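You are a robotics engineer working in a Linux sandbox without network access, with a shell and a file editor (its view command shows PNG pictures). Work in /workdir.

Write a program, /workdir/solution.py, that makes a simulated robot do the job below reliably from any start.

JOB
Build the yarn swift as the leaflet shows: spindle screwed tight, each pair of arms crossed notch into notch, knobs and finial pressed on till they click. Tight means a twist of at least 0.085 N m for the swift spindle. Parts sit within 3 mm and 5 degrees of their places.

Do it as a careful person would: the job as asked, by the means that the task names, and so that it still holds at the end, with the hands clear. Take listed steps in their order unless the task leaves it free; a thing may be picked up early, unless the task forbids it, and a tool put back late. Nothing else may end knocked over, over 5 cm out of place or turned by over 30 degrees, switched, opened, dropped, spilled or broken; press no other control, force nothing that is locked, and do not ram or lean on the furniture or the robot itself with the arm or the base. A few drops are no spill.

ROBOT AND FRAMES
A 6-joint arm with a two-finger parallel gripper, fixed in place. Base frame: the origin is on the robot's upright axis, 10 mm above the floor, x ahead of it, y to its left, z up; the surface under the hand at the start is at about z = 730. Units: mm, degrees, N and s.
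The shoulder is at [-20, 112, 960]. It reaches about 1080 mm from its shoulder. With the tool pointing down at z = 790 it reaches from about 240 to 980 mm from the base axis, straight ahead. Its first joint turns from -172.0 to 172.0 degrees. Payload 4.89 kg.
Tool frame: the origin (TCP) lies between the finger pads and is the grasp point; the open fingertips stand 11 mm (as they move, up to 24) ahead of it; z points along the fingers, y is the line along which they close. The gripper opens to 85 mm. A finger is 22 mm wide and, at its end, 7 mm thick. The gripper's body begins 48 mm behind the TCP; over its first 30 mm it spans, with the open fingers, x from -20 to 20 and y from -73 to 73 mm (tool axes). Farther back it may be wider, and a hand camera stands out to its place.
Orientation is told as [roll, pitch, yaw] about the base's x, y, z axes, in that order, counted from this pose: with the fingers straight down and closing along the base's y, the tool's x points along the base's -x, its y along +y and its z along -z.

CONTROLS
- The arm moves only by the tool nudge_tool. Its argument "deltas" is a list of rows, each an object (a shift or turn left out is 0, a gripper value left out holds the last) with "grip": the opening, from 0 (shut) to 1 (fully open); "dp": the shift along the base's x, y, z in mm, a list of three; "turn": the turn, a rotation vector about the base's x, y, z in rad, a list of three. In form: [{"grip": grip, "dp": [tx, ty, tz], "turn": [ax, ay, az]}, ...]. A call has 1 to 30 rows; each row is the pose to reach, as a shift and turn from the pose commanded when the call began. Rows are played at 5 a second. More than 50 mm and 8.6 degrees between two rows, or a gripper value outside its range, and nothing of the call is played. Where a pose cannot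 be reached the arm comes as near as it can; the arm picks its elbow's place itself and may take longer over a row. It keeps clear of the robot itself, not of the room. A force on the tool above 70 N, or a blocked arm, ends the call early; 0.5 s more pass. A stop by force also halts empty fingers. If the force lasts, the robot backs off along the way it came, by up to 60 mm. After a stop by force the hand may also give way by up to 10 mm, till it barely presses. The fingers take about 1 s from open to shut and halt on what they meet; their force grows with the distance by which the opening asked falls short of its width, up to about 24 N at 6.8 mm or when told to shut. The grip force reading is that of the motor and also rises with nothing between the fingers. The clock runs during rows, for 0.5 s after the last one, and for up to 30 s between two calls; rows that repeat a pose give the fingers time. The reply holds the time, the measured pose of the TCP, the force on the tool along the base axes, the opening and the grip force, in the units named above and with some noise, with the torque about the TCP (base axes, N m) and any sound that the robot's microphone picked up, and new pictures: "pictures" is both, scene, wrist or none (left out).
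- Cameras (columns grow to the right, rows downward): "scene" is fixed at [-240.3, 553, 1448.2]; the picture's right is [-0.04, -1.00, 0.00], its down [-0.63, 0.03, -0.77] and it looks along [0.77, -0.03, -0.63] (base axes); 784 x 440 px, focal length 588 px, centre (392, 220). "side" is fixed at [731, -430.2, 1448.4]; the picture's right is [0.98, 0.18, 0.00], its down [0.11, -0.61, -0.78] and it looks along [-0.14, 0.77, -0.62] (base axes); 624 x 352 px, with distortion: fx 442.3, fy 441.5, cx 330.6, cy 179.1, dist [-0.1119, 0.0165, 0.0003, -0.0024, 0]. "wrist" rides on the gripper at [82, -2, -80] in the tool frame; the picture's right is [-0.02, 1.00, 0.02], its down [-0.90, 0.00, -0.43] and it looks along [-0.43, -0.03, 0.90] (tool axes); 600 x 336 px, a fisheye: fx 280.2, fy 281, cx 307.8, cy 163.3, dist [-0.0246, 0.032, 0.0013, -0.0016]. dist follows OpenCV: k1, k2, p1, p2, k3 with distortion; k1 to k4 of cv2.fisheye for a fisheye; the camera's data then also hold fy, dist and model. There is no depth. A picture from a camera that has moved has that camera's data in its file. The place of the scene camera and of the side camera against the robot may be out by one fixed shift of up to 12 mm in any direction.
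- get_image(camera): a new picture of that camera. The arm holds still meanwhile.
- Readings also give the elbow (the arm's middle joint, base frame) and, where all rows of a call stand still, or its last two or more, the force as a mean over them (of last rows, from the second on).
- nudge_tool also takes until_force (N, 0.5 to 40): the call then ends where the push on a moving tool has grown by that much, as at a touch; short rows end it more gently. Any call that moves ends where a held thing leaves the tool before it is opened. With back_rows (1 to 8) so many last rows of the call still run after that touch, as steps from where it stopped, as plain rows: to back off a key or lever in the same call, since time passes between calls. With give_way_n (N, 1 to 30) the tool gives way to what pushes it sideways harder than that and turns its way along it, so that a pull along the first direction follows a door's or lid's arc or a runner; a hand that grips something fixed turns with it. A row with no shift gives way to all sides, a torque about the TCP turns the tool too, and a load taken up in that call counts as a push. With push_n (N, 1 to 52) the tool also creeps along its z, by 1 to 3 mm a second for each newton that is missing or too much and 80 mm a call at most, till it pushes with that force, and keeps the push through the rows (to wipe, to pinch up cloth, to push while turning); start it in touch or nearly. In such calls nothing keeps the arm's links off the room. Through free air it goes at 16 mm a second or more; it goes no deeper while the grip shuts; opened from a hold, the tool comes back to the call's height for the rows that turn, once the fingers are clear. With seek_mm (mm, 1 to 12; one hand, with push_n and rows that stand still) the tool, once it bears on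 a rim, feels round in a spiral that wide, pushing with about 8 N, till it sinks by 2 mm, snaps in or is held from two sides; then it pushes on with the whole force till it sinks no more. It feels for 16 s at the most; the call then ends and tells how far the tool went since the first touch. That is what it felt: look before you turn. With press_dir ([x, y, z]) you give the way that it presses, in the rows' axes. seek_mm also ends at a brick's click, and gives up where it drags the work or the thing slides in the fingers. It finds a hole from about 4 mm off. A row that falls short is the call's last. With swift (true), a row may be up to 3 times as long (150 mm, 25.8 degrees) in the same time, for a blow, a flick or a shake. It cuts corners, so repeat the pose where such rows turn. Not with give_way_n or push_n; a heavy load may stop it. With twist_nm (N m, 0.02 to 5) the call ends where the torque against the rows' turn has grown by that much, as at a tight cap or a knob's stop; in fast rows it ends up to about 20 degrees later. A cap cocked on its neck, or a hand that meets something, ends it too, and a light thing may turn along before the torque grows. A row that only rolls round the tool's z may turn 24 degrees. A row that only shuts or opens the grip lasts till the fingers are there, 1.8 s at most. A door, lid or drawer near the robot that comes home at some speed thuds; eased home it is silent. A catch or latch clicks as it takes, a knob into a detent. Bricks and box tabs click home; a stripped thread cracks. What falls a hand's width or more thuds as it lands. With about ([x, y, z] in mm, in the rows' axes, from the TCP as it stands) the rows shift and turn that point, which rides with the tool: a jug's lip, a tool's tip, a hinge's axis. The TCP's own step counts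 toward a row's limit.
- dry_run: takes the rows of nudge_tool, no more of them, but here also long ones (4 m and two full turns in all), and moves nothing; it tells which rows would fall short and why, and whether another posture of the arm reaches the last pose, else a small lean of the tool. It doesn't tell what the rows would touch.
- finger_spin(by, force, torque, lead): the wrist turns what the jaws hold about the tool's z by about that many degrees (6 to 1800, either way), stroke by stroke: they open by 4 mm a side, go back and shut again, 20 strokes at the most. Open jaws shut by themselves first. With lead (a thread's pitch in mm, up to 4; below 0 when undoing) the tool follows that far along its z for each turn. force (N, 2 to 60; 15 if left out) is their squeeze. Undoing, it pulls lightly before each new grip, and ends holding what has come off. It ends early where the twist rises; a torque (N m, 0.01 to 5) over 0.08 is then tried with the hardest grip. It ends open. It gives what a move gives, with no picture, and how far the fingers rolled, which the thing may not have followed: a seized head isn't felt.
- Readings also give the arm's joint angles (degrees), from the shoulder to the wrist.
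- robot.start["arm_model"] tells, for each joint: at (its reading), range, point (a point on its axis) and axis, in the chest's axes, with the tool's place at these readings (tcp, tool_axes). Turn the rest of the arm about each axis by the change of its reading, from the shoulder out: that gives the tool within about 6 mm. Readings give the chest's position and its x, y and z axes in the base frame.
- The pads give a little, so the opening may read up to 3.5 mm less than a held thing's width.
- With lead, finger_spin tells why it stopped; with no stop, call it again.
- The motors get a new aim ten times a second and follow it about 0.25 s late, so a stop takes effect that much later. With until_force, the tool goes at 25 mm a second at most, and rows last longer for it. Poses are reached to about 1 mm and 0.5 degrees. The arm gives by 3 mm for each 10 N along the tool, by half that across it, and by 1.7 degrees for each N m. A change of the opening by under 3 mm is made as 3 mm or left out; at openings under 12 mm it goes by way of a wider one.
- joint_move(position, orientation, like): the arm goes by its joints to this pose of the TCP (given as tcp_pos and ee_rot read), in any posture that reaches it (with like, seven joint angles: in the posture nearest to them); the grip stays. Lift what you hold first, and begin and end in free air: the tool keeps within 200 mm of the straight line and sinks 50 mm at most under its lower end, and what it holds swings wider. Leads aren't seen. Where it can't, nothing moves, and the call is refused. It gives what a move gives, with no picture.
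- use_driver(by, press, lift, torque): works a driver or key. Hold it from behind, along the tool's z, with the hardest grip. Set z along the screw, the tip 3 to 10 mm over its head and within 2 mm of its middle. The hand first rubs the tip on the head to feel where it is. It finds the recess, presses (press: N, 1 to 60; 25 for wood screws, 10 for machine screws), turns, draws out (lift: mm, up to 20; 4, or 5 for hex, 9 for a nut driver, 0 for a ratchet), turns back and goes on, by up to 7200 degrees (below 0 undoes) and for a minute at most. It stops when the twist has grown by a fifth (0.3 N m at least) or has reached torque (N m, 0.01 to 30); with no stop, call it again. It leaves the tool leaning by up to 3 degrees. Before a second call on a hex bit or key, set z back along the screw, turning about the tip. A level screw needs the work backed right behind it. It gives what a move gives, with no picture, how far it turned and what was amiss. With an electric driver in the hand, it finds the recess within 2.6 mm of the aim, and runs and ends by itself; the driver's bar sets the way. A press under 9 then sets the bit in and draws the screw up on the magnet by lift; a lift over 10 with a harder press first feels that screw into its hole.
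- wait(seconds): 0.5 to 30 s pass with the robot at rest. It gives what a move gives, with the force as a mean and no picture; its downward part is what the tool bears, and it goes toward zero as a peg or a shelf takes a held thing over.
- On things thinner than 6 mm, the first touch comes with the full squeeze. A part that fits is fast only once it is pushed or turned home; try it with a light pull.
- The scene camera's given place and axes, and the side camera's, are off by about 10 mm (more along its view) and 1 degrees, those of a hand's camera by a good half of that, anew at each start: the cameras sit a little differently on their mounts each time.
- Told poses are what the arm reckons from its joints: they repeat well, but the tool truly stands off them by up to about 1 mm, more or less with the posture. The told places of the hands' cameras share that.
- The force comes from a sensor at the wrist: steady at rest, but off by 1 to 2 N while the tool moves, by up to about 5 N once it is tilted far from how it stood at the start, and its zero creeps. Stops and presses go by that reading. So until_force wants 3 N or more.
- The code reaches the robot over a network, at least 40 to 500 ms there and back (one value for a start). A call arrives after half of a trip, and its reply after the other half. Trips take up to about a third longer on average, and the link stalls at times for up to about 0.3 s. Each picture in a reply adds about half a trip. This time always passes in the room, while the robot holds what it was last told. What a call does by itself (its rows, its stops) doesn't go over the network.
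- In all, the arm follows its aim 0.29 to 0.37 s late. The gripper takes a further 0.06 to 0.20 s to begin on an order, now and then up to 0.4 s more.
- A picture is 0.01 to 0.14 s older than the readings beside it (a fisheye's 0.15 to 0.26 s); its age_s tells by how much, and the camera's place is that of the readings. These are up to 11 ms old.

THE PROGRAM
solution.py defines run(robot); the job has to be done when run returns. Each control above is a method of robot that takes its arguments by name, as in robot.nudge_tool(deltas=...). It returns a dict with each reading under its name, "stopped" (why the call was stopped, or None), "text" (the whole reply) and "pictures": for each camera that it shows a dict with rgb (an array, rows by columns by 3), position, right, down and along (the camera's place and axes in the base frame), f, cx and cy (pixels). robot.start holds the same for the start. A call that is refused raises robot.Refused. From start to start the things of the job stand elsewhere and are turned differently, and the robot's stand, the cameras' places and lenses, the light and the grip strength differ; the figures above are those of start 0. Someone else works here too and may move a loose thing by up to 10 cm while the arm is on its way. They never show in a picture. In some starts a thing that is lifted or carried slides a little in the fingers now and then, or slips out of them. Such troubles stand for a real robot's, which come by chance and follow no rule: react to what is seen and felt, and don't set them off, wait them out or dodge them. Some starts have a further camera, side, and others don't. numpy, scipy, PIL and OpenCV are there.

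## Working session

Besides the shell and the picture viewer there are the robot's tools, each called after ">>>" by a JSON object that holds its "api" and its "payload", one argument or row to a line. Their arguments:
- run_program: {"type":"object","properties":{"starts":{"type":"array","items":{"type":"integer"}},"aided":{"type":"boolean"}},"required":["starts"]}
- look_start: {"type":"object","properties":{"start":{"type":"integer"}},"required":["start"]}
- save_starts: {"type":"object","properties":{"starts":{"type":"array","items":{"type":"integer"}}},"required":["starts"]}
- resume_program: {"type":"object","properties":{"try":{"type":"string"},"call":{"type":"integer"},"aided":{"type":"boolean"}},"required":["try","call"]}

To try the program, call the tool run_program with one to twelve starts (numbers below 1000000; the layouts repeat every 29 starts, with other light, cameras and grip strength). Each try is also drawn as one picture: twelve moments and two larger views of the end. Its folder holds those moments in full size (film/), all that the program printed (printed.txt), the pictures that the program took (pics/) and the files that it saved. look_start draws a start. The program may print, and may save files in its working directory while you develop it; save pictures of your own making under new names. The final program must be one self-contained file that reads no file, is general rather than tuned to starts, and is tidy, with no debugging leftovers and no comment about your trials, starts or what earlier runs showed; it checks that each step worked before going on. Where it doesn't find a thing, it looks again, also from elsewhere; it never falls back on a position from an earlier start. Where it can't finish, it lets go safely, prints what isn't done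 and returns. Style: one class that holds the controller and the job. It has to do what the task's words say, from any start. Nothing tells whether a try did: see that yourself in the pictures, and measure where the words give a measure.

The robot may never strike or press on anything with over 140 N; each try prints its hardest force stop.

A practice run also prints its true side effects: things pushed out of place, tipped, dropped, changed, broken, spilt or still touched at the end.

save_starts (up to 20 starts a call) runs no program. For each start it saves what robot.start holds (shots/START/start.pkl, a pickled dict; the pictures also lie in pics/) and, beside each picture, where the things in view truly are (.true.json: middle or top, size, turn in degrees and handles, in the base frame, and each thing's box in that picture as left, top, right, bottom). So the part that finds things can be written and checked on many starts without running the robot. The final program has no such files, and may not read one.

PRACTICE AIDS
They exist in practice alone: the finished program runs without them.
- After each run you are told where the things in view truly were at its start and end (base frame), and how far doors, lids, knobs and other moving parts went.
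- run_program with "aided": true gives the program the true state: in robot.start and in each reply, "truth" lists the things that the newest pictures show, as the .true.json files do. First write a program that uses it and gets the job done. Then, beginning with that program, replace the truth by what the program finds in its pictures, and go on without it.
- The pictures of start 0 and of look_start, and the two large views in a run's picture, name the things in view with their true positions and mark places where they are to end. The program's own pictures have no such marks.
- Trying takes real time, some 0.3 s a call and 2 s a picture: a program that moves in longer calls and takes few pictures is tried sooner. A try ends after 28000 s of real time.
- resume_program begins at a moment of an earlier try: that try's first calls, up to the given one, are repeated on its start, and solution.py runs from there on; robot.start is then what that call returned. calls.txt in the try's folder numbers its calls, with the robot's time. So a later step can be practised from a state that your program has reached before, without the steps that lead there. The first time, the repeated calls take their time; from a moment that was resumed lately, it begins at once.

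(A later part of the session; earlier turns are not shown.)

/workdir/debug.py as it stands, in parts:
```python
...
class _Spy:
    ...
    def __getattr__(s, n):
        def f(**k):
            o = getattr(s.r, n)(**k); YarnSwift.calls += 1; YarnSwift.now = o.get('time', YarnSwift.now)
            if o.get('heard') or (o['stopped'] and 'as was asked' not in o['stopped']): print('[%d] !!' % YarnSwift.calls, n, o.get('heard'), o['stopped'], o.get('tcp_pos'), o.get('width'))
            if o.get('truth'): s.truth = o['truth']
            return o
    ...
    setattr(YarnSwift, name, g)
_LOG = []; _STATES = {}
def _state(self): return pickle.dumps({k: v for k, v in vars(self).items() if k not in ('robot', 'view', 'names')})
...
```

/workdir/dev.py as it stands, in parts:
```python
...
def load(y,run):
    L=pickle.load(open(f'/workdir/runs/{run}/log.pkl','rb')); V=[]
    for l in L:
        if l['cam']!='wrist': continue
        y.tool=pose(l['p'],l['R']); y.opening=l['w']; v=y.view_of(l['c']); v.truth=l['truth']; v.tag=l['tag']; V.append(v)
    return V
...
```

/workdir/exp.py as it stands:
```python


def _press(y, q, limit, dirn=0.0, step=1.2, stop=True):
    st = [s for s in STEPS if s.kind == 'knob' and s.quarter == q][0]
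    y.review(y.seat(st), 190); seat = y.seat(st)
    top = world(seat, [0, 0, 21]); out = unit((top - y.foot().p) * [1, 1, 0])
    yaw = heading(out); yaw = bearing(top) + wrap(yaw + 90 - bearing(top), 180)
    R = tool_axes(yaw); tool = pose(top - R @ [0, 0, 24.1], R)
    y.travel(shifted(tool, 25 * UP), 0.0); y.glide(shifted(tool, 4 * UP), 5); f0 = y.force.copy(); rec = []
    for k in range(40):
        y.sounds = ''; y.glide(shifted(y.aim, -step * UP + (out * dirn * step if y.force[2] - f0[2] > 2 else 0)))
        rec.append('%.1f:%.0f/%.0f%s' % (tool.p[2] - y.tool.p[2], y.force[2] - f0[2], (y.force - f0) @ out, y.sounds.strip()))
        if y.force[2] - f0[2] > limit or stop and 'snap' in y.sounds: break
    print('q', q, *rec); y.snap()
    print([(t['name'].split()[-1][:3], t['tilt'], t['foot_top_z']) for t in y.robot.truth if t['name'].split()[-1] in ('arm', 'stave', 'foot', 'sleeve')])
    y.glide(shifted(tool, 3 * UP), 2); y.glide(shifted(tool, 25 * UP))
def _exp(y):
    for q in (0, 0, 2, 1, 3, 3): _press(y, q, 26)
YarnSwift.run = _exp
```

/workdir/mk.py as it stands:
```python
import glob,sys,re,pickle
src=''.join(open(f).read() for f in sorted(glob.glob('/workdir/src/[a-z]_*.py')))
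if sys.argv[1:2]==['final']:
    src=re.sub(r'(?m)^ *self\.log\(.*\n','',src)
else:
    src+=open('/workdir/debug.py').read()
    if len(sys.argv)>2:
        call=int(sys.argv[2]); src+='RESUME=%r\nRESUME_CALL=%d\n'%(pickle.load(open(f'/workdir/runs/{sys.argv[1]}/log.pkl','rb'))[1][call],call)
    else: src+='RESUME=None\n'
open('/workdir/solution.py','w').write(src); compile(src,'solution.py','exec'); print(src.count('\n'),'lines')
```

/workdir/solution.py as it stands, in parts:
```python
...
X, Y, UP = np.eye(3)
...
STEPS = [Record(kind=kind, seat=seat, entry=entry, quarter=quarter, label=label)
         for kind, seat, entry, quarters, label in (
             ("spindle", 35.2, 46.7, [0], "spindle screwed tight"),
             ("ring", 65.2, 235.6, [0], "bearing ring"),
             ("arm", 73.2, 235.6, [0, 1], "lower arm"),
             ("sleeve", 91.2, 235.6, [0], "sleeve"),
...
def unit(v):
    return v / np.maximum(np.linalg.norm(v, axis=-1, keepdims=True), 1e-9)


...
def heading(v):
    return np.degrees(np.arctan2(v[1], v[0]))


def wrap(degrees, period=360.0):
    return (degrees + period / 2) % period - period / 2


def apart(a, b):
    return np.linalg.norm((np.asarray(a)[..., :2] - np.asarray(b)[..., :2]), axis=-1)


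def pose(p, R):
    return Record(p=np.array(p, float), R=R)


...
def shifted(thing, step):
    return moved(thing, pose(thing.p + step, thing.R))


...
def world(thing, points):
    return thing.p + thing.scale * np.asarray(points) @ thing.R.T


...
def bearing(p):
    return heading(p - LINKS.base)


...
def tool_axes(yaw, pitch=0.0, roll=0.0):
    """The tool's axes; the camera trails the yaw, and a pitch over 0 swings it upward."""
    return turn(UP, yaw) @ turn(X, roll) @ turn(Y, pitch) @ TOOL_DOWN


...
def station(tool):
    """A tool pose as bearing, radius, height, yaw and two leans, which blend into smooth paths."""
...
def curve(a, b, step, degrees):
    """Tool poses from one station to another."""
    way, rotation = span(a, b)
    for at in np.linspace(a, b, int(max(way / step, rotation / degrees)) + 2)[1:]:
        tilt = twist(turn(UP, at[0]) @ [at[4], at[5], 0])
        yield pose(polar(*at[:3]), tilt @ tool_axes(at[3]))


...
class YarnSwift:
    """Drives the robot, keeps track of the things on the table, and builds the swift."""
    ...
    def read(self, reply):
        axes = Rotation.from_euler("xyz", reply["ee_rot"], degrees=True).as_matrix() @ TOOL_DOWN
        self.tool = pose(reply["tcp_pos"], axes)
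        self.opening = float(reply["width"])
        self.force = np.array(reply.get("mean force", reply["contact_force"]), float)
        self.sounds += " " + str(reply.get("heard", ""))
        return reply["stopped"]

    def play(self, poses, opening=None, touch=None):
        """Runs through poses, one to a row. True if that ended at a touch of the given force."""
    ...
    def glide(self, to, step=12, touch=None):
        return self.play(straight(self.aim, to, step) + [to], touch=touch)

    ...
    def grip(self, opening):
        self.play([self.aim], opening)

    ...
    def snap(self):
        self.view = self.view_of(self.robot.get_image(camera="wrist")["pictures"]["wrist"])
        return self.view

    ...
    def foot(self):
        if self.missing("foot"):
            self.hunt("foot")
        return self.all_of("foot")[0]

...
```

>>> {"api": "resume_program", "payload": {
  "try": "010_start0",
  "call": 530,
  "aided": true
}}

```text
start 0: the program ran to its end; ended at 1461 s after 4 calls; force stops 0; side effects: none; picture: runs/012_start0/film.png
truly, at the start (base frame, mm): stone foot middle [618.0, 411.0, 754.0], turned 1.0 degrees; bearing ring middle [335.0, 332.0, 734.0], turned 158.0 degrees; cross arm middle [795.0, 362.0, 739.0], turned 49.0 degrees; cross arm middle [802.0, 294.0, 739.0], turned 49.0 degrees; cross arm middle [864.0, 273.0, 739.0], turned 57.0 degrees; cross arm middle [890.0, 157.0, 739.0], turned 28.0 degrees; cane sleeve middle [413.0, 645.0, 781.0], turned 75.0 degrees; cane stave middle [362.0, 447.0, 808.0], turned -44.0 degrees; cane stave middle [401.0, 494.0, 808.0], turned -51.0 degrees; cane stave middle [439.0, 541.0, 808.0], turned 135.0 degrees; cane stave middle [477.0, 588.0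, 808.0], turned -180.0 degrees; top collar middle [604.0, 184.0, 736.0], turned 148.0 degrees; swift spindle middle [315.0, 576.0, 743.0], turned 66.0 degrees; stave knob middle [376.0, 698.0, 741.0], turned -54.0 degrees; stave knob middle [449.0, 906.0, 741.0], turned -44.0 degrees; stave knob middle [536.0, 634.0, 741.0], turned 62.0 degrees
truly, at the end (base frame, mm): stone foot middle [618.0, 411.0, 754.0], turned 1.0 degrees; bearing ring middle [618.0, 412.0, 800.0], turned -132.0 degrees; cross arm middle [618.0, 412.0, 932.0], turned 20.0 degrees; cross arm middle [619.0, 412.0, 932.0], turned 110.0 degrees; cross arm middle [618.0, 412.0, 813.0], turned 20.0 degrees; cross arm middle [618.0, 412.0, 813.0], turned 110.0 degrees; cane sleeve middle [619.0, 412.0, 873.0], turned 47.0 degrees; cane stave middle [660.0, 296.0, 880.0], turned -79.0 degrees; cane stave middle [503.0, 371.0, 880.0], turned -61.0 degrees; cane stave middle [577.0, 528.0, 880.0], turned 118.0 degrees; cane stave middle [735.0, 454.0, 880.0], turned 155.0 degrees; top collar middle [604.0, 184.0, 736.0], turned 148.0 degrees; swift spindle middle [618.0, 411.0, 867.0], turned 75.0 degrees; stave knob middle [577.0, 528.0, 953.0], turned -76.0 degrees; stave knob middle [661.0, 295.0, 954.0], turned -91.0 degrees; stave knob middle [503.0, 371.0, 953.0], turned 99.0 degrees
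Traceback (most recent call last):
  File "solution.py", line 1690, in run
    y.run()
    ~~~~~^^
  File "solution.py", line 1713, in _exp
    for q in (0, 0, 2, 1, 3, 3): _press(y, q, 26)
                                 ~~~~~~^^^^^^^^^^
  File "solution.py", line 1700, in _press
    y.review(y.seat(st), 190); seat = y.seat(st)
    ~~~~~~~~^^^^^^^^^^^^^^^^^
  File "solution.py", line 1303, in review
    views = self.look(subject, 2, distance)
  File "solution.py", line 1210, in look
    views.append(self.snap())
                 ~~~~~~~~~^^
  File "solution.py", line 1660, in g
    if after: after(self, r, *a)
              ~~~~~^^^^^^^^^^^^^
  File "solution.py", line 1667, in _snapped
    _LOG.append(dict(c=c, call=self.calls, truth=self.robot.truth, state=_state(self)))
                                                                         ~~~~~~^^^^^^
  File "solution.py", line 1664, in _state
    def _state(self): return pickle.dumps({k: v for k, v in vars(self).items() if k not in ('robot', 'view', 'names')})
                             ~~~~~~~~~~~~^^^^^^^^^^^^^^^^^^^^^^^^^^^^^^^^^^^^^^^^^^^^^^^^^^^^^^^^^^^^^^^^^^^^^^^^^^^^^^
AttributeError: Can't get local object 'run.<locals>.<lambda>'
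```

```bash
cd /workdir && sed -i "s/if k not in ('robot', 'view', 'names')})/if k not in ('robot', 'view', 'names') and not callable(v)})/" debug.py && python3 mk.py 010_start0 530 && cat exp.py >> solution.py
```

```text
1695 lines
```

>>> {"api": "resume_program", "payload": {
  "try": "010_start0",
  "call": 530,
  "aided": true
}}

```text
start 0: the program ran to its end; ended at 1748 s after 188 calls; force stops 0; side effects: none; picture: runs/013_start0/film.png
truly, at the start (base frame, mm): stone foot middle [618.0, 411.0, 754.0], turned 1.0 degrees; bearing ring middle [335.0, 332.0, 734.0], turned 158.0 degrees; cross arm middle [795.0, 362.0, 739.0], turned 49.0 degrees; cross arm middle [802.0, 294.0, 739.0], turned 49.0 degrees; cross arm middle [864.0, 273.0, 739.0], turned 57.0 degrees; cross arm middle [890.0, 157.0, 739.0], turned 28.0 degrees; cane sleeve middle [413.0, 645.0, 781.0], turned 75.0 degrees; cane stave middle [362.0, 447.0, 808.0], turned -44.0 degrees; cane stave middle [401.0, 494.0, 808.0], turned -51.0 degrees; cane stave middle [439.0, 541.0, 808.0], turned 135.0 degrees; cane stave middle [477.0, 588.0, 808.0], turned -180.0 degrees; top collar middle [604.0, 184.0, 736.0], turned 148.0 degrees; swift spindle middle [315.0, 576.0, 743.0], turned 66.0 degrees; stave knob middle [376.0, 698.0, 741.0], turned -54.0 degrees; stave knob middle [449.0, 906.0, 741.0], turned -44.0 degrees; stave knob middle [536.0, 634.0, 741.0], turned 62.0 degrees
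truly, at the end (base frame, mm): stone foot middle [618.0, 411.0, 754.0], turned 1.0 degrees; bearing ring middle [618.0, 412.0, 800.0], turned -131.0 degrees; cross arm middle [619.0, 412.0, 932.0], turned 20.0 degrees; cross arm middle [619.0, 412.0, 932.0], turned 110.0 degrees; cross arm middle [618.0, 412.0, 813.0], turned 20.0 degrees; cross arm middle [619.0, 412.0, 813.0], turned 110.0 degrees; cane sleeve middle [619.0, 411.0, 873.0], turned 44.0 degrees; cane stave middle [661.0, 296.0, 880.0], turned -79.0 degrees; cane stave middle [503.0, 370.0, 880.0], turned -60.0 degrees; cane stave middle [576.0, 528.0, 880.0], turned 120.0 degrees; cane stave middle [734.0, 455.0, 880.0], turned 155.0 degrees; top collar middle [604.0, 184.0, 736.0], turned 148.0 degrees; swift spindle middle [618.0, 411.0, 867.0], turned 75.0 degrees; stave knob middle [576.0, 528.0, 953.0], turned -74.0 degrees; stave knob middle [662.0, 296.0, 953.0], turned -91.0 degrees; stave knob middle [503.0, 370.0, 953.0], turned 100.0 degrees
('arm', 6, [911.0, 960.0]), ('arm', 176, [925.0, 946.0]), ('arm', 6, [791.0, 838.0]), ('arm', 175, [804.0, 825.0]), ('sle', 1, [824.0, 926.0]), ('sta', 0, [808.0, 955.0]), ('sta', 0, [822.0, 970.0]), ('sta', 0, [809.0, 956.0]), ('sta', 0, [795.0, 943.0])]
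[620] !! nudge_tool pop None [503.1, 368.3, 977.1] 0.0
q 2 -2.6:-1/0 -1.8:-0/0 -1.1:1/0 0.3:1/0 1.7:2/-0 2.2:2/-0 3.6:2/-0 4.5:2/0 5.1:4/0 6.0:5/1 6.4:6/1 6.9:8/1 7.4:10/1 7.5:11/1 7.8:13/1 8.3:15/2 9.0:17/2pop 9.4:20/2 9.4:22/3 9.7:24/4 9.7:24/3 10.0:27/4
[('foo', 0, [730.0, 777.0]), ('arm', 6, [911.0, 960.0]), ('arm', 176, [926.0, 946.0]), ('arm', 6, [791.0, 838.0]), ('arm', 175, [803.0, 826.0]), ('sle', 1, [824.0, 926.0]), ('sta', 0, [807.0, 955.0]), ('sta', 1, [795.0, 943.0]), ('sta', 0, [809.0, 956.0]), ('sta', 1, [822.0, 969.0])]
q 1 -2.8:-0/0 -1.8:0/1 -0.6:1/1 0.4:1/1 2.0:2/0 2.4:2/0 3.5:2/0 4.1:3/-0 4.9:3/0 5.5:5/0 6.2:6/0 6.5:7/-0 7.1:9/-1 7.4:10/-1 7.7:12/-0 7.9:12/-1 8.3:14/-1 8.6:16/-1 9.0:17/-1 9.2:20/-1 9.5:22/-1 9.6:24/-2 9.9:26/-2 10.1:28/-1
[('foo', 0, [730.0, 777.0]), ('arm', 4, [924.0, 945.0]), ('arm', 174, [911.0, 960.0]), ('arm', 5, [804.0, 825.0]), ('arm', 174, [791.0, 838.0]), ('sle', 1, [824.0, 926.0]), ('sta', 0, [821.0, 969.0]), ('sta', 0, [808.0, 955.0]), ('sta', 0, [795.0, 943.0]), ('sta', 0, [808.0, 956.0])]
[682] !! nudge_tool pop None [663.6, 297.3, 978.2] 0.0
[683] !! nudge_tool snap None [663.7, 297.3, 977.9] 0.0
q 3 -3.1:0/-0 -2.3:2/0 -1.0:3/0 -0.1:3/0 1.3:3/1 2.2:3/0 3.3:3/0 4.2:4/0 4.7:5/0 5.4:6/1 5.9:8/0 6.3:9/-0 6.7:10/-0 7.9:11/-0pop 8.2:13/0snap
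[('foo', 0, [730.0, 777.0]), ('arm', 3, [925.0, 945.0]), ('arm', 175, [913.0, 958.0]), ('arm', 5, [804.0, 825.0]), ('arm', 174, [791.0, 838.0]), ('sle', 1, [824.0, 926.0]), ('sta', 0, [796.0, 943.0]), ('sta', 0, [808.0, 956.0]), ('sta', 0, [820.0, 968.0]), ('sta', 0, [808.0, 955.0])]
[713] !! nudge_tool pop None [663.9, 296.9, 976.3] 0.0
[715] !! nudge_tool snap None [663.8, 296.7, 975.7] 0.0
q 3 -2.8:0/0 -2.1:1/1 -0.9:1/1 0.4:1/1 1.5:1/1 2.8:1/1 3.5:2/1 4.4:2/1 4.9:3/1 5.4:5/1 5.7:5/1 6.4:7/1 6.9:9/1 7.4:11/1 7.6:12/1 8.0:13/1 8.4:15/1 8.6:17/1 9.0:18/2 9.8:20/1pop 10.0:21/2 10.4:23/1snap
[('foo', 0, [730.0, 777.0]), ('arm', 3, [925.0, 945.0]), ('arm', 173, [910.0, 961.0]), ('arm', 6, [804.0, 826.0]), ('arm', 174, [790.0, 840.0]), ('sle', 1, [824.0, 926.0]), ('sta', 0, [794.0, 942.0]), ('sta', 0, [809.0, 956.0]), ('sta', 0, [823.0, 970.0]), ('sta', 0, [808.0, 955.0])]
[717] !! nudge_tool snap None [662.5, 296.7, 989.3] 0.0
```

```bash
cd /workdir && head -c 3000 runs/013_start0/printed.txt; sed -n '528,720p' runs/013_start0/calls.txt | grep -i "pop\|snap" | cut -c1-900 | head; ls runs/013_start0
```

```text
[559] !! nudge_tool pop None [734.8, 450.9, 976.2] 0.0
[560] !! nudge_tool snap None [734.8, 451.3, 975.7] 0.0
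q 0 -2.9:0/-1 -1.9:1/-0 -1.0:2/-0 0.2:3/-0 1.4:2/-0 2.2:3/-0 3.0:3/-0 4.2:3/-0 5.0:4/-0 5.6:5/-0 6.1:6/-1 6.7:7/-0 7.1:9/-1 7.4:11/-1 7.6:12/-1 7.9:13/1 8.7:14/0 9.0:16/1 9.2:18/0 9.4:19/1 9.9:21/1pop 10.4:21/0snap
[('foo', 0, [730.0, 777.0]), ('arm', 6, [911.0, 960.0]), ('arm', 176, [925.0, 947.0]), ('arm', 6, [790.0, 839.0]), ('arm', 174, [804.0, 825.0]), ('sle', 1, [824.0, 926.0]), ('sta', 0, [809.0, 956.0]), ('sta', 1, [822.0, 970.0]), ('sta', 0, [809.0, 956.0]), ('sta', 1, [795.0, 942.0])]
[562] !! nudge_tool snap None [734.1, 451.1, 989.0] 0.0
q 0 -3.1:-0/-1 -1.7:0/0 -0.6:1/-1 -0.1:2/-0 1.7:1/-1 2.2:2/-0 4.1:2/-1 4.5:2/-0 5.3:3/-1 5.7:4/0 6.1:6/2 6.6:7/0 7.1:9/2 7.2:9/2 7.5:10/3 8.0:12/2 8.3:14/2 8.5:16/2 8.7:17/2 8.9:19/1 9.1:21/1 9.4:22/0 9.6:24/-0 9.8:25/0 9.9:27/-1
[('foo', 0, [730.0, 777.0]), ('arm', 6, [911.0, 960.0]), ('arm', 176, [925.0, 946.0]), ('arm', 6, [791.0, 838.0]), ('arm', 175, [804.0, 825.0]), ('sle', 1, [824.0, 926.0]), ('sta', 0, [808.0, 955.0]), ('sta', 0, [822.0, 970.0]), ('sta', 0, [809.0, 956.0]), ('sta', 0, [795.0, 943.0])]
[620] !! nudge_tool pop None [503.1, 368.3, 977.1] 0.0
q 2 -2.6:-1/0 -1.8:-0/0 -1.1:1/0 0.3:1/0 1.7:2/-0 2.2:2/-0 3.6:2/-0 4.5:2/0 5.1:4/0 6.0:5/1 6.4:6/1 6.9:8/1 7.4:10/1 7.5:11/1 7.8:13/1 8.3:15/2 9.0:17/2pop 9.4:20/2 9.4:22/3 9.7:24/4 9.7:24/3 10.0:27/4
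[('foo', 0, [730.0, 777.0]), ('arm', 6, [911.0, 960.0]), ('arm', 176, [926.0, 946.0]), ('arm', 6, [791.0, 838.0]), ('arm', 175, [803.0, 826.0]), ('sle', 1, [824.0, 926.0]), ('sta', 0, [807.0, 955.0]), ('sta', 1, [795.0, 943.0]), ('sta', 0, [809.0, 956.0]), ('sta', 1, [822.0, 969.0])]
q 1 -2.8:-0/0 -1.8:0/1 -0.6:1/1 0.4:1/1 2.0:2/0 2.4:2/0 3.5:2/0 4.1:3/-0 4.9:3/0 5.5:5/0 6.2:6/0 6.5:7/-0 7.1:9/-1 7.4:10/-1 7.7:12/-0 7.9:12/-1 8.3:14/-1 8.6:16/-1 9.0:17/-1 9.2:20/-1 9.5:22/-1 9.6:24/-2 9.9:26/-2 10.1:28/-1
[('foo', 0, [730.0, 777.0]), ('arm', 4, [924.0, 945.0]), ('arm', 174, [911.0, 960.0]), ('arm', 5, [804.0, 825.0]), ('arm', 174, [791.0, 838.0]), ('sle', 1, [824.0, 926.0]), ('sta', 0, [821.0, 969.0]), ('sta', 0, [808.0, 955.0]), ('sta', 0, [795.0, 943.0]), ('sta', 0, [808.0, 956.0])]
[682] !! nudge_tool pop None [663.6, 297.3, 978.2] 0.0
[683] !! nudge_tool snap None [663.7, 297.3, 977.9] 0.0
q 3 -3.1:0/-0 -2.3:2/0 -1.0:3/0 -0.1:3/0 1.3:3/1 2.2:3/0 3.3:3/0 4.2:4/0 4.7:5/0 5.4:6/1 5.9:8/0 6.3:9/-0 6.7:10/-0 7.9:11/-0pop 8.2:13/0snap
[('foo', 0, [730.0, 777.0]), ('arm', 3, [925.0, 945.0]), ('arm', 175, [913.0, 958.0]), ('arm', 5, [804.0, 825.0]), ('arm', 174, [791.0, 838.0]), ('sle', 1, [824.0, 926.0]), ('sta', 0, [796.0, 943.0]), ('sta', 0, [808.0, 956.0]), ('sta', 0, [820.0, 968.0]), ('sta', 0, [808.0, 955.0])]
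[713] !! nudge_tool pop None [663.9, 296.9, 976.3] 0.0
[715] !! nudge_tool snap None [663.8, 296.7, 975.7] 0.0
q 3 -2.8:0/0 -2.1:1/1 -0.9:1/1 0.4:1/1 1.5:1/1 2.8:1/1 3.5:2/1 4.4:2/1 4.9:3/1 5.4:5/1 5.7:5/1 6.4:7/1 6.9:9/1 7.4:1calls.txt
film
film.png
log.pkl
pics
printed.txt
solution.py
```

```bash
cd /workdir && cat > exp.py <<'E'


def _tool(y, q, high):
    st = [s for s in STEPS if s.kind == 'knob' and s.quarter == q][0]
    seat = y.seat(st)
    staves = [np.array(t['middle']) for t in y.robot.truth if t['name'].endswith('stave')]
    near = min(staves, key=lambda m: apart(m, seat.p))
    if apart(near, seat.p) < 20: seat.p[:2] = near[:2]
    top = world(seat, [0, 0, high]); out = unit((top - y.foot().p) * [1, 1, 0])
    yaw = heading(out); yaw = bearing(top) + wrap(yaw + 90 - bearing(top), 180)
    R = tool_axes(yaw); return pose(top - R @ [0, 0, 24.1], R), out
def _hop(y, tool, opening):
    a = station(y.aim); b = station(shifted(tool, 0 * UP)); a2 = a.copy(); b2 = b.copy(); a2[2] = b2[2] = y.table + 300; b[2] = y.table + 275
    y.play(list(curve(a, a2, 30, 7)) + list(curve(a2, b2, 40, 8)), opening); y.play(list(curve(b2, b, 20, 7)))
def _test(y, q):
    tool, out = _tool(y, q, 6)
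    _hop(y, tool, 34.0); y.glide(tool, 8); f0 = y.force.copy(); y.grip(0); y.play([y.aim] * 3); f1 = y.force.copy()
    y.glide(shifted(tool, 5 * UP), 2); y.play([y.aim] * 3); f2 = y.force.copy(); y.snap()
    z = [t['middle'][2] for t in y.robot.truth if t['name'].endswith('stave') and apart(t['middle'], tool.p) < 20]
    print('TEST q', q, 'stave z', z, 'forces', f1 - f0, f2 - f0)
    y.glide(tool, 2); y.grip(34); y.glide(shifted(tool, 25 * UP))
def _press(y, q, limit, dirn=0.0, step=1.2, stop=True):
    tool, out = _tool(y, q, 21)
    _hop(y, tool, 0.0); y.glide(shifted(tool, 4 * UP), 5); f0 = y.force.copy(); rec = []; y.glide(shifted(tool, -4 * UP), 3)
    for k in range(40):
        y.sounds = ''; y.glide(shifted(y.aim, -step * UP + (out * dirn * step if y.force[2] - f0[2] > 2 else 0)))
        rec.append('%.1f:%.0f/%.0f%s' % (tool.p[2] - y.tool.p[2], y.force[2] - f0[2], (y.force - f0) @ out, y.sounds.strip()))
        if y.force[2] - f0[2] > limit or stop and 'snap' in y.sounds: break
    print('q', q, *rec)
    y.glide(shifted(tool, 3 * UP), 2); y.glide(shifted(tool, 25 * UP))
def _exp(y):
    for q in (3, 0, 1, 2): _test(y, q)
    _press(y, 0, 26)
    for q in (0, 2): _test(y, q)
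    _press(y, 3, 26)
    for q in (3, 1): _test(y, q)
YarnSwift.run = _exp
E
sed -i "s/n, o.get('heard'), o\['stopped'\], o.get('tcp_pos'), o.get('width'))/n, o.get('heard'), o['stopped'] or '', [l for l in o['text'].split('\\\\n') if 'hear' in l or 'sound' in l] if VERBOSE else '')/" debug.py && sed -i "s/^_LOG = \[\]; _STATES = {}/_LOG = []; _STATES = {}; VERBOSE = False/" debug.py && python3 mk.py 010_start0 530 && cat exp.py >> solution.py && echo "VERBOSE=True" >> solution.py; python3 - <<'E'
import pickle
L=pickle.load(open('/workdir/runs/013_start0/log.pkl','rb'))[0]
for t in L[-1]['truth']: print(t)
E
```

```text
1695 lines
{'name': 'stone foot', 'centre': [618.0, 411.0, 754.0], 'size': [162.0, 162.0, 47.0], 'yaw': 1.0, 'tilt': 0, 'foot_top_z': [730.0, 777.0]}
{'name': 'bearing ring', 'centre': [618.0, 411.0, 801.0], 'size': [51.0, 51.0, 8.0], 'yaw': -130.0, 'tilt': 6, 'foot_top_z': [794.0, 809.0]}
{'name': 'cross arm', 'centre': [619.0, 411.0, 935.0], 'size': [283.0, 28.0, 18.0], 'yaw': 21.0, 'tilt': 3, 'foot_top_z': [925.0, 945.0]}
{'name': 'cross arm', 'centre': [619.0, 411.0, 936.0], 'size': [283.0, 28.0, 18.0], 'yaw': 111.0, 'tilt': 173, 'foot_top_z': [910.0, 961.0]}
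{'name': 'cross arm', 'centre': [619.0, 411.0, 815.0], 'size': [283.0, 28.0, 18.0], 'yaw': 21.0, 'tilt': 6, 'foot_top_z': [804.0, 826.0]}
{'name': 'cross arm', 'centre': [619.0, 412.0, 815.0], 'size': [283.0, 28.0, 18.0], 'yaw': 111.0, 'tilt': 174, 'foot_top_z': [790.0, 840.0]}
{'name': 'cane sleeve', 'centre': [619.0, 411.0, 875.0], 'size': [27.0, 27.0, 101.0], 'yaw': 44.0, 'tilt': 1, 'foot_top_z': [824.0, 926.0]}
{'name': 'cane stave', 'centre': [663.0, 297.0, 868.0], 'size': [15.0, 15.0, 147.0], 'yaw': -78.0, 'tilt': 0, 'foot_top_z': [794.0, 942.0]}
{'name': 'cane stave', 'centre': [504.0, 367.0, 883.0], 'size': [15.0, 15.0, 147.0], 'yaw': -60.0, 'tilt': 0, 'foot_top_z': [809.0, 956.0]}
{'name': 'cane stave', 'centre': [576.0, 526.0, 896.0], 'size': [15.0, 15.0, 147.0], 'yaw': 121.0, 'tilt': 0, 'foot_top_z': [823.0, 970.0]}
{'name': 'cane stave', 'centre': [735.0, 455.0, 881.0], 'size': [15.0, 15.0, 147.0], 'yaw': 156.0, 'tilt': 0, 'foot_top_z': [808.0, 955.0]}
{'name': 'top collar', 'centre': [604.0, 184.0, 736.0], 'size': [34.0, 34.0, 12.0], 'yaw': 148.0, 'tilt': 0, 'foot_top_z': [730.0, 742.0]}
{'name': 'swift spindle', 'centre': [618.0, 411.0, 867.0], 'size': [38.0, 38.0, 203.0], 'yaw': 75.0, 'tilt': 0, 'foot_top_z': [766.0, 968.0]}
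{'name': 'stave knob', 'centre': [576.0, 525.0, 970.0], 'size': [19.0, 19.0, 21.0], 'yaw': -73.0, 'tilt': 7, 'foot_top_z': [958.0, 981.0]}
{'name': 'stave knob', 'centre': [663.0, 296.0, 941.0], 'size': [19.0, 19.0, 21.0], 'yaw': -90.0, 'tilt': 5, 'foot_top_z': [930.0, 953.0]}
{'name': 'stave knob', 'centre': [504.0, 368.0, 956.0], 'size': [19.0, 19.0, 21.0], 'yaw': 100.0, 'tilt': 0, 'foot_top_z': [945.0, 966.0]}
```

>>> {"api": "resume_program", "payload": {
  "try": "010_start0",
  "call": 530,
  "aided": true
}}

```text
start 0: the program ran to its end; ended at 1452 s after 1 calls; force stops 0; side effects: none; picture: runs/014_start0/film.png
truly, at the start (base frame, mm): stone foot middle [618.0, 411.0, 754.0], turned 1.0 degrees; bearing ring middle [335.0, 332.0, 734.0], turned 158.0 degrees; cross arm middle [795.0, 362.0, 739.0], turned 49.0 degrees; cross arm middle [802.0, 294.0, 739.0], turned 49.0 degrees; cross arm middle [864.0, 273.0, 739.0], turned 57.0 degrees; cross arm middle [890.0, 157.0, 739.0], turned 28.0 degrees; cane sleeve middle [413.0, 645.0, 781.0], turned 75.0 degrees; cane stave middle [362.0, 447.0, 808.0], turned -44.0 degrees; cane stave middle [401.0, 494.0, 808.0], turned -51.0 degrees; cane stave middle [439.0, 541.0, 808.0], turned 135.0 degrees; cane stave middle [477.0, 588.0, 808.0], turned -180.0 degrees; top collar middle [604.0, 184.0, 736.0], turned 148.0 degrees; swift spindle middle [315.0, 576.0, 743.0], turned 66.0 degrees; stave knob middle [376.0, 698.0, 741.0], turned -54.0 degrees; stave knob middle [449.0, 906.0, 741.0], turned -44.0 degrees; stave knob middle [536.0, 634.0, 741.0], turned 62.0 degrees
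truly, at the end (base frame, mm): stone foot middle [618.0, 411.0, 754.0], turned 1.0 degrees; bearing ring middle [618.0, 412.0, 800.0], turned -132.0 degrees; cross arm middle [618.0, 412.0, 932.0], turned 20.0 degrees; cross arm middle [619.0, 412.0, 932.0], turned 110.0 degrees; cross arm middle [618.0, 412.0, 813.0], turned 20.0 degrees; cross arm middle [618.0, 412.0, 813.0], turned 110.0 degrees; cane sleeve middle [619.0, 412.0, 873.0], turned 47.0 degrees; cane stave middle [660.0, 296.0, 880.0], turned -79.0 degrees; cane stave middle [503.0, 371.0, 880.0], turned -61.0 degrees; cane stave middle [577.0, 528.0, 880.0], turned 118.0 degrees; cane stave middle [735.0, 454.0, 880.0], turned 155.0 degrees; top collar middle [604.0, 184.0, 736.0], turned 148.0 degrees; swift spindle middle [618.0, 411.0, 867.0], turned 75.0 degrees; stave knob middle [577.0, 528.0, 953.0], turned -76.0 degrees; stave knob middle [661.0, 295.0, 954.0], turned -91.0 degrees; stave knob middle [503.0, 371.0, 953.0], turned 99.0 degrees
Traceback (most recent call last):
  File "solution.py", line 1690, in run
    y.run()
    ~~~~~^^
  File "solution.py", line 1727, in _exp
    for q in (3, 0, 1, 2): _test(y, q)
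                           ~~~~~^^^^^^
  File "solution.py", line 1711, in _test
    tool, out = _tool(y, q, 6)
                ~~~~~^^^^^^^^^
  File "solution.py", line 1701, in _tool
    staves = [np.array(t['middle']) for t in y.robot.truth if t['name'].endswith('stave')]
                       ~^^^^^^^^^^
KeyError: 'middle'
```

```bash
cd /workdir && sed -i "s/t\['middle'\]/t['centre']/g" exp.py && python3 mk.py 010_start0 530 && cat exp.py >> solution.py && echo "VERBOSE=True" >> solution.py; python3 - <<'E'
import pickle, numpy as np
L=pickle.load(open('/workdir/runs/013_start0/log.pkl','rb'))[0]
for l in L:
    out=[]
    for q,p in ((1,(577,528)),(2,(503,371)),(3,(661,295))):
        k=[t for t in l['truth'] if t['name'].endswith('knob') and np.hypot(t['centre'][0]-p[0],t['centre'][1]-p[1])<20]
        s=[t for t in l['truth'] if t['name'].endswith('stave') and np.hypot(t['centre'][0]-p[0],t['centre'][1]-p[1])<20]
        if k and s: out.append('q%d z%d d%d tilt %d/%d yaw %d'%(q,s[0]['centre'][2],k[0]['centre'][2]-s[0]['centre'][2],k[0]['tilt'],s[0]['tilt'],k[0]['yaw']-s[0]['yaw']))
    print(l['call'],out)
E
```

```text
1695 lines
531 ['q1 z880 d73 tilt 0/0 yaw -194', 'q2 z880 d73 tilt 0/0 yaw 160', 'q3 z880 d74 tilt 0/0 yaw -12']
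534 ['q1 z880 d73 tilt 0/0 yaw -194', 'q2 z880 d73 tilt 0/0 yaw 160', 'q3 z880 d74 tilt 0/0 yaw -12']
536 ['q1 z880 d73 tilt 0/0 yaw -194', 'q2 z880 d73 tilt 0/0 yaw 160', 'q3 z880 d74 tilt 0/0 yaw -12']
561 ['q1 z883 d73 tilt 0/0 yaw -194', 'q2 z896 d73 tilt 6/1 yaw 160', 'q3 z882 d75 tilt 1/0 yaw -12']
565 ['q1 z880 d73 tilt 1/1 yaw -194', 'q2 z880 d73 tilt 0/0 yaw 160', 'q3 z880 d74 tilt 1/1 yaw -12']
567 ['q1 z880 d73 tilt 1/1 yaw -194', 'q2 z880 d73 tilt 0/0 yaw 160', 'q3 z880 d74 tilt 1/1 yaw -12']
595 ['q1 z882 d74 tilt 0/0 yaw -194', 'q2 z896 d73 tilt 1/0 yaw 160', 'q3 z882 d74 tilt 1/0 yaw -12']
599 ['q1 z880 d73 tilt 1/1 yaw -194', 'q2 z880 d73 tilt 0/0 yaw 160', 'q3 z880 d74 tilt 1/1 yaw -12']
601 ['q1 z880 d73 tilt 1/1 yaw -194', 'q2 z880 d73 tilt 0/0 yaw 160', 'q3 z880 d74 tilt 1/1 yaw -12']
626 ['q1 z883 d73 tilt 0/0 yaw -194', 'q2 z869 d73 tilt 2/1 yaw 160', 'q3 z881 d75 tilt 4/0 yaw -10']
630 ['q1 z880 d73 tilt 1/1 yaw -194', 'q2 z880 d73 tilt 1/1 yaw 160', 'q3 z880 d74 tilt 1/1 yaw -10']
632 ['q1 z880 d73 tilt 1/1 yaw -194', 'q2 z880 d73 tilt 1/1 yaw 160', 'q3 z880 d74 tilt 1/1 yaw -10']
659 ['q1 z869 d73 tilt 1/0 yaw -195', 'q2 z881 d74 tilt 0/0 yaw 160', 'q3 z895 d74 tilt 2/0 yaw -11']
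663 ['q1 z880 d73 tilt 1/1 yaw -194', 'q2 z880 d73 tilt 0/0 yaw 160', 'q3 z880 d74 tilt 0/0 yaw -10']
666 ['q1 z880 d73 tilt 1/1 yaw -194', 'q2 z880 d73 tilt 0/0 yaw 160', 'q3 z880 d74 tilt 0/0 yaw -10']
684 ['q1 z894 d73 tilt 1/0 yaw -194', 'q2 z882 d73 tilt 0/0 yaw 160', 'q3 z870 d74 tilt 3/0 yaw -11']
688 ['q1 z880 d73 tilt 0/0 yaw -194', 'q2 z880 d73 tilt 0/0 yaw 161', 'q3 z880 d74 tilt 0/0 yaw -10']
691 ['q1 z880 d73 tilt 0/0 yaw -194', 'q2 z880 d73 tilt 0/0 yaw 161', 'q3 z880 d74 tilt 0/0 yaw -10']
716 ['q1 z896 d74 tilt 7/0 yaw -194', 'q2 z883 d73 tilt 0/0 yaw 160', 'q3 z868 d73 tilt 5/0 yaw -12']
```

>>> {"api": "resume_program", "payload": {
  "try": "010_start0",
  "call": 530,
  "aided": true
}}

```text
start 0: the program ran to its end; ended at 1641 s after 130 calls; force stops 0; side effects: the hand isn't clear of ys knob0; picture: runs/015_start0/film.png
truly, at the start (base frame, mm): stone foot middle [618.0, 411.0, 754.0], turned 1.0 degrees; bearing ring middle [335.0, 332.0, 734.0], turned 158.0 degrees; cross arm middle [795.0, 362.0, 739.0], turned 49.0 degrees; cross arm middle [802.0, 294.0, 739.0], turned 49.0 degrees; cross arm middle [864.0, 273.0, 739.0], turned 57.0 degrees; cross arm middle [890.0, 157.0, 739.0], turned 28.0 degrees; cane sleeve middle [413.0, 645.0, 781.0], turned 75.0 degrees; cane stave middle [362.0, 447.0, 808.0], turned -44.0 degrees; cane stave middle [401.0, 494.0, 808.0], turned -51.0 degrees; cane stave middle [439.0, 541.0, 808.0], turned 135.0 degrees; cane stave middle [477.0, 588.0, 808.0], turned -180.0 degrees; top collar middle [604.0, 184.0, 736.0], turned 148.0 degrees; swift spindle middle [315.0, 576.0, 743.0], turned 66.0 degrees; stave knob middle [376.0, 698.0, 741.0], turned -54.0 degrees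; stave knob middle [449.0, 906.0, 741.0], turned -44.0 degrees; stave knob middle [536.0, 634.0, 741.0], turned 62.0 degrees
truly, at the end (base frame, mm): stone foot middle [618.0, 411.0, 754.0], turned 1.0 degrees; bearing ring middle [618.0, 412.0, 800.0], turned -132.0 degrees; cross arm middle [618.0, 412.0, 932.0], turned 19.0 degrees; cross arm middle [619.0, 412.0, 932.0], turned 109.0 degrees; cross arm middle [618.0, 412.0, 813.0], turned 19.0 degrees; cross arm middle [618.0, 412.0, 813.0], turned 109.0 degrees; cane sleeve middle [618.0, 411.0, 873.0], turned 44.0 degrees; cane stave middle [659.0, 296.0, 880.0], turned -80.0 degrees; cane stave middle [502.0, 372.0, 880.0], turned -61.0 degrees; cane stave middle [578.0, 528.0, 880.0], turned 119.0 degrees; cane stave middle [734.0, 453.0, 880.0], turned 154.0 degrees; top collar middle [604.0, 184.0, 736.0], turned 148.0 degrees; swift spindle middle [618.0, 411.0, 867.0], turned 75.0 degrees; stave knob middle [577.0, 529.0, 953.0], turned -75.0 degrees; stave knob middle [659.0, 295.0, 953.0], turned -92.0 degrees; stave knob middle [502.0, 372.0, 954.0], turned 98.0 degrees
TEST q 3 stave z [880.0] forces [ 0.16 -0.19  0.1 ] [-0.38 -0.88 -1.56]
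TEST q 0 stave z [880.0] forces [-0.1  -0.03  0.07] [ 0.1   0.61 -1.15]
TEST q 1 stave z [885.0] forces [-0.05 -0.03  0.09] [ 1.24 -0.62 -2.21]
TEST q 2 stave z [884.0] forces [-0.02  0.05  0.19] [ 0.18 -0.36 -1.74]
[590] !! nudge_tool pop  ['heard: pop']
[594] !! nudge_tool snap  ['heard: snap']
q 0 4.0:3/0 4.8:3/0 5.3:5/0 5.7:6/0 6.4:7/-0 6.8:9/-0 7.3:10/1 7.6:11/-1 7.7:13/1 8.0:14/-1 8.7:16/1pop 9.1:16/-1 9.6:18/-1 9.9:20/0 10.1:21/2snap
TEST q 0 stave z [884.0] forces [-0.21 -0.12  0.11] [-0.56 -0.69 -0.64]
TEST q 2 stave z [880.0] forces [0.08 0.07 0.08] [-0.58 -0.15 -1.16]
[635] !! nudge_tool pop  ['heard: pop']
[636] !! nudge_tool snap  ['heard: snap']
q 3 4.3:3/-0 4.7:4/0 5.4:6/0 5.7:6/0 6.2:8/0 6.7:10/0 7.3:12/1 7.9:12/1 8.2:14/1 8.7:16/1 8.7:16/2 8.9:18/2 9.9:19/2pop 10.3:22/3snap
[637] !! nudge_tool snap  ['heard: snap']
TEST q 3 stave z [884.0] forces [-0.03  0.01  0.1 ] [ 0.25 -0.44 -1.59]
TEST q 1 stave z [884.0] forces [ 0.14 -0.44  0.33] [ 0.72 -0.91 -1.39]
```

```bash
cd /workdir
tail -8 runs/010_start0/calls.txt | cut -c1-200; python3 - <<'E'
s=open('/workdir/exp.py').read()
s=s[:s.index('def _exp')]
open('/workdir/exp.py','w').write(s+"YarnSwift.run = lambda y: _exp(y)\n")
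E
python3 mk.py 010_start0 557 && cat exp.py >> solution.py && cat >> solution.py <<'E'
def _exp(y):
    y.table += 30
    _press(y, 0, 30)
    _press(y, 3, 30)
    _press(y, 1, 30, stop=False)
    for q in (0, 1, 2, 3): _test(y, q)
E
```

```text
584 1571.7 s nudge_tool
585 1573.4 s nudge_tool
586 1574.8 s nudge_tool
587 1577.2 s nudge_tool
588 1577.3 s get_image
589 1582.9 s nudge_tool
590 1583.0 s get_image
591 1589.8 s nudge_tool
1695 lines
```

>>> {"api": "resume_program", "payload": {
  "try": "010_start0",
  "call": 591,
  "aided": true
}}

```text
start 0: the program ran to its end; ended at 1857 s after 183 calls; force stops 0; side effects: none; picture: runs/016_start0/film.png
truly, at the start (base frame, mm): stone foot middle [618.0, 411.0, 754.0], turned 1.0 degrees; bearing ring middle [335.0, 332.0, 734.0], turned 158.0 degrees; cross arm middle [795.0, 362.0, 739.0], turned 49.0 degrees; cross arm middle [802.0, 294.0, 739.0], turned 49.0 degrees; cross arm middle [864.0, 273.0, 739.0], turned 57.0 degrees; cross arm middle [890.0, 157.0, 739.0], turned 28.0 degrees; cane sleeve middle [413.0, 645.0, 781.0], turned 75.0 degrees; cane stave middle [362.0, 447.0, 808.0], turned -44.0 degrees; cane stave middle [401.0, 494.0, 808.0], turned -51.0 degrees; cane stave middle [439.0, 541.0, 808.0], turned 135.0 degrees; cane stave middle [477.0, 588.0, 808.0], turned -180.0 degrees; top collar middle [604.0, 184.0, 736.0], turned 148.0 degrees; swift spindle middle [315.0, 576.0, 743.0], turned 66.0 degrees; stave knob middle [376.0, 698.0, 741.0], turned -54.0 degrees; stave knob middle [449.0, 906.0, 741.0], turned -44.0 degrees; stave knob middle [536.0, 634.0, 741.0], turned 62.0 degrees
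truly, at the end (base frame, mm): stone foot middle [618.0, 411.0, 754.0], turned 1.0 degrees; bearing ring middle [618.0, 412.0, 800.0], turned -132.0 degrees; cross arm middle [618.0, 412.0, 932.0], turned 20.0 degrees; cross arm middle [619.0, 412.0, 932.0], turned 110.0 degrees; cross arm middle [618.0, 412.0, 813.0], turned 20.0 degrees; cross arm middle [618.0, 412.0, 813.0], turned 110.0 degrees; cane sleeve middle [619.0, 411.0, 873.0], turned 47.0 degrees; cane stave middle [660.0, 296.0, 880.0], turned -79.0 degrees; cane stave middle [503.0, 371.0, 880.0], turned -61.0 degrees; cane stave middle [577.0, 528.0, 880.0], turned 118.0 degrees; cane stave middle [735.0, 454.0, 880.0], turned 155.0 degrees; top collar middle [618.0, 411.0, 947.0], turned 157.0 degrees; swift spindle middle [618.0, 411.0, 867.0], turned 75.0 degrees; stave knob middle [577.0, 528.0, 953.0], turned -76.0 degrees; stave knob middle [660.0, 295.0, 954.0], turned -91.0 degrees; stave knob middle [503.0, 371.0, 953.0], turned 99.0 degrees
q 0 -86.9:-0/-0 -84.8:-1/-0 -84.0:-1/-0 -83.0:-1/-0 -82.1:-0/-0 -80.3:-0/-0 -79.2:-0/0 -78.3:-0/0 -77.2:-1/0 -75.5:-1/0 -74.5:-0/-1 -73.5:-0/0 -72.8:0/0 -70.8:0/0 -69.7:0/0 -68.8:1/0 -67.8:0/0 -66.0:-0/1 -64.9:-0/0 -64.0:-0/1 -63.1:-0/1 -61.3:0/0 -60.2:0/-0 -59.3:0/0 -57.6:0/0 -56.5:0/-0 -55.5:1/-0 -54.1:0/0 -52.6:-0/0 -51.5:-0/0 -50.8:-0/0 -49.1:-0/0 -48.0:-1/0 -47.1:-0/0 -46.2:-0/-0 -44.4:0/0 -43.3:-0/0 -42.2:-0/0 -40.6:0/-0 -39.6:-0/0
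q 3 -86.3:0/1 -85.5:0/1 -84.2:-0/0 -82.9:-0/-1 -81.7:-0/-0 -80.6:-0/-0 -79.6:0/-1 -78.0:0/-1 -76.8:0/-0 -75.9:0/-0 -74.9:0/0 -73.0:0/-0 -72.1:0/-0 -71.0:-0/-0 -69.3:0/0 -68.2:0/-1 -67.4:0/-0 -66.4:0/-0 -64.7:1/-0 -63.7:1/-1 -62.5:0/-1 -61.6:-0/-0 -59.7:-0/-0 -58.8:-0/-1 -57.9:0/-1 -56.2:0/-1 -55.3:-0/-1 -54.2:-0/-0 -53.3:0/-1 -51.4:0/-1 -50.4:0/-0 -49.5:0/-1 -48.5:0/-0 -46.8:0/-0 -46.0:0/-0 -44.8:0/-0 -43.1:0/-0 -41.9:0/-1 -40.7:0/-1 -40.1:0/-1
q 1 -86.6:0/1 -85.5:0/1 -83.8:0/0 -83.1:0/1 -81.9:0/1 -80.3:0/0 -79.0:1/0 -78.3:0/0 -77.1:0/0 -75.6:0/0 -74.5:0/0 -73.4:0/-0 -72.0:0/-0 -70.8:-0/0 -69.6:0/-0 -69.0:0/-0 -67.2:1/-0 -66.2:0/0 -65.1:0/0 -63.5:0/0 -62.4:0/0 -61.5:0/-1 -59.9:0/-0 -58.8:-0/-0 -57.8:0/0 -56.7:0/0 -55.0:0/0 -54.1:0/-0 -52.9:-0/0 -51.4:-1/0 -50.1:-0/0 -49.2:-0/0 -48.4:-1/0 -46.7:-1/0 -45.5:-1/1 -44.6:-1/0 -43.6:-1/1 -42.0:-1/-0 -40.8:-0/-1 -39.6:0/0
TEST q 0 stave z [880.0] forces [ 0.12 -0.01  0.08] [ 0.92  0.21 -0.48]
TEST q 1 stave z [880.0] forces [-0.15  0.74 -0.69] [ 0.52  0.99 -0.65]
TEST q 2 stave z [880.0] forces [ 0.19  0.03 -0.09] [-0.7  -0.17 -0.32]
TEST q 3 stave z [880.0] forces [-0.13  0.04  0.23] [ 0.57  0.81 -0.02]
```

```bash
cd /workdir && python3 mk.py 010_start0 557 && cat exp.py >> solution.py && cat >> solution.py <<'E'
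def _exp(y):
    y.table += 30; y.read(y.robot.start); y.aim = y.tool
    _press(y, 0, 30)
    _press(y, 3, 30)
    _press(y, 1, 30, stop=False)
    for q in (0, 1, 2, 3): _test(y, q)
E
```

```text
1695 lines
```

>>> {"api": "resume_program", "payload": {
  "try": "010_start0",
  "call": 591,
  "aided": true
}}

```text
start 0: the program ran to its end; ended at 1739 s after 95 calls; force stops 0; side effects: the hand isn't clear of ys knob1; picture: runs/017_start0/film.png
truly, at the start (base frame, mm): stone foot middle [618.0, 411.0, 754.0], turned 1.0 degrees; bearing ring middle [335.0, 332.0, 734.0], turned 158.0 degrees; cross arm middle [795.0, 362.0, 739.0], turned 49.0 degrees; cross arm middle [802.0, 294.0, 739.0], turned 49.0 degrees; cross arm middle [864.0, 273.0, 739.0], turned 57.0 degrees; cross arm middle [890.0, 157.0, 739.0], turned 28.0 degrees; cane sleeve middle [413.0, 645.0, 781.0], turned 75.0 degrees; cane stave middle [362.0, 447.0, 808.0], turned -44.0 degrees; cane stave middle [401.0, 494.0, 808.0], turned -51.0 degrees; cane stave middle [439.0, 541.0, 808.0], turned 135.0 degrees; cane stave middle [477.0, 588.0, 808.0], turned -180.0 degrees; top collar middle [604.0, 184.0, 736.0], turned 148.0 degrees; swift spindle middle [315.0, 576.0, 743.0], turned 66.0 degrees; stave knob middle [376.0, 698.0, 741.0], turned -54.0 degrees; stave knob middle [449.0, 906.0, 741.0], turned -44.0 degrees; stave knob middle [536.0, 634.0, 741.0], turned 62.0 degrees
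truly, at the end (base frame, mm): stone foot middle [618.0, 411.0, 754.0], turned 1.0 degrees; bearing ring middle [618.0, 411.0, 800.0], turned -132.0 degrees; cross arm middle [618.0, 410.0, 932.0], turned 20.0 degrees; cross arm middle [618.0, 411.0, 932.0], turned 110.0 degrees; cross arm middle [618.0, 410.0, 813.0], turned 20.0 degrees; cross arm middle [618.0, 411.0, 813.0], turned 110.0 degrees; cane sleeve middle [618.0, 411.0, 873.0], turned 46.0 degrees; cane stave middle [660.0, 295.0, 880.0], turned -80.0 degrees; cane stave middle [502.0, 369.0, 880.0], turned -61.0 degrees; cane stave middle [577.0, 527.0, 880.0], turned 119.0 degrees; cane stave middle [734.0, 451.0, 880.0], turned 155.0 degrees; top collar middle [618.0, 411.0, 947.0], turned 155.0 degrees; swift spindle middle [618.0, 411.0, 867.0], turned 75.0 degrees; stave knob middle [577.0, 527.0, 953.0], turned -75.0 degrees; stave knob middle [660.0, 295.0, 954.0], turned -93.0 degrees; stave knob middle [502.0, 369.0, 953.0], turned 98.0 degrees
[569] !! nudge_tool snap  
q 0 2.6:3/-0 2.8:4/-0 3.4:5/-1 3.7:7/-1 4.0:8/-1 4.4:10/-2 5.5:11/-2snap
[580] !! nudge_tool snap  
q 3 3.0:6/0 3.0:7/0 3.5:9/0 3.9:10/-0 5.1:10/1snap
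[593] !! nudge_tool pop  
[598] !! nudge_tool pop  
[599] !! nudge_tool snap  
[606] !! nudge_tool pop  
q 1 2.7:4/1 3.2:5/0 4.0:7/1 4.2:7/1 4.6:9/0 5.0:10/0 6.8:10/-0pop 7.2:11/-0 7.7:13/-0 8.1:14/-1 8.4:16/-0 8.8:18/1pop 8.9:18/-1snap 9.2:22/-1 9.3:22/1 9.5:24/-1 10.0:27/-1 10.0:27/0 10.2:29/1 10.5:32/0pop
TEST q 0 stave z [884.0] forces [-0.23  0.49  0.14] [ 0.54  0.15 -1.37]
TEST q 1 stave z [885.0] forces [-0.1   0.62  0.3 ] [ 0.49  0.67 -1.46]
TEST q 2 stave z [885.0] forces [-0.17  0.09  0.05] [ 0.39  0.21 -2.32]
TEST q 3 stave z [880.0] forces [ 0.09 -0.15  0.15] [ 1.    0.93 -0.55]
```

```bash
cd /workdir && python3 - <<'E'
s=open('/workdir/exp.py').read()
s=s.replace("(out * dirn * step if y.force[2] - f0[2] > 2 else 0)","(out * np.clip((dirn * (y.force[2] - f0[2] + 1.5) + (y.force - f0) @ out) * 0.3, -1.3, 1.3) if y.force[2] - f0[2] > 1.5 else 0)")
s=s.replace("y.glide(shifted(tool, -4 * UP), 3)","y.glide(shifted(tool, -2.5 * UP), 3)")
open('/workdir/exp.py','w').write(s)
E
python3 mk.py 010_start0 530 && cat exp.py >> solution.py && cat >> solution.py <<'E'
def _exp(y):
    _press(y, 0, 24, -0.8)
    _press(y, 3, 24, 0.6)
    for q in (0, 1, 2, 3): _test(y, q)
E
```

```text
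1695 lines
```

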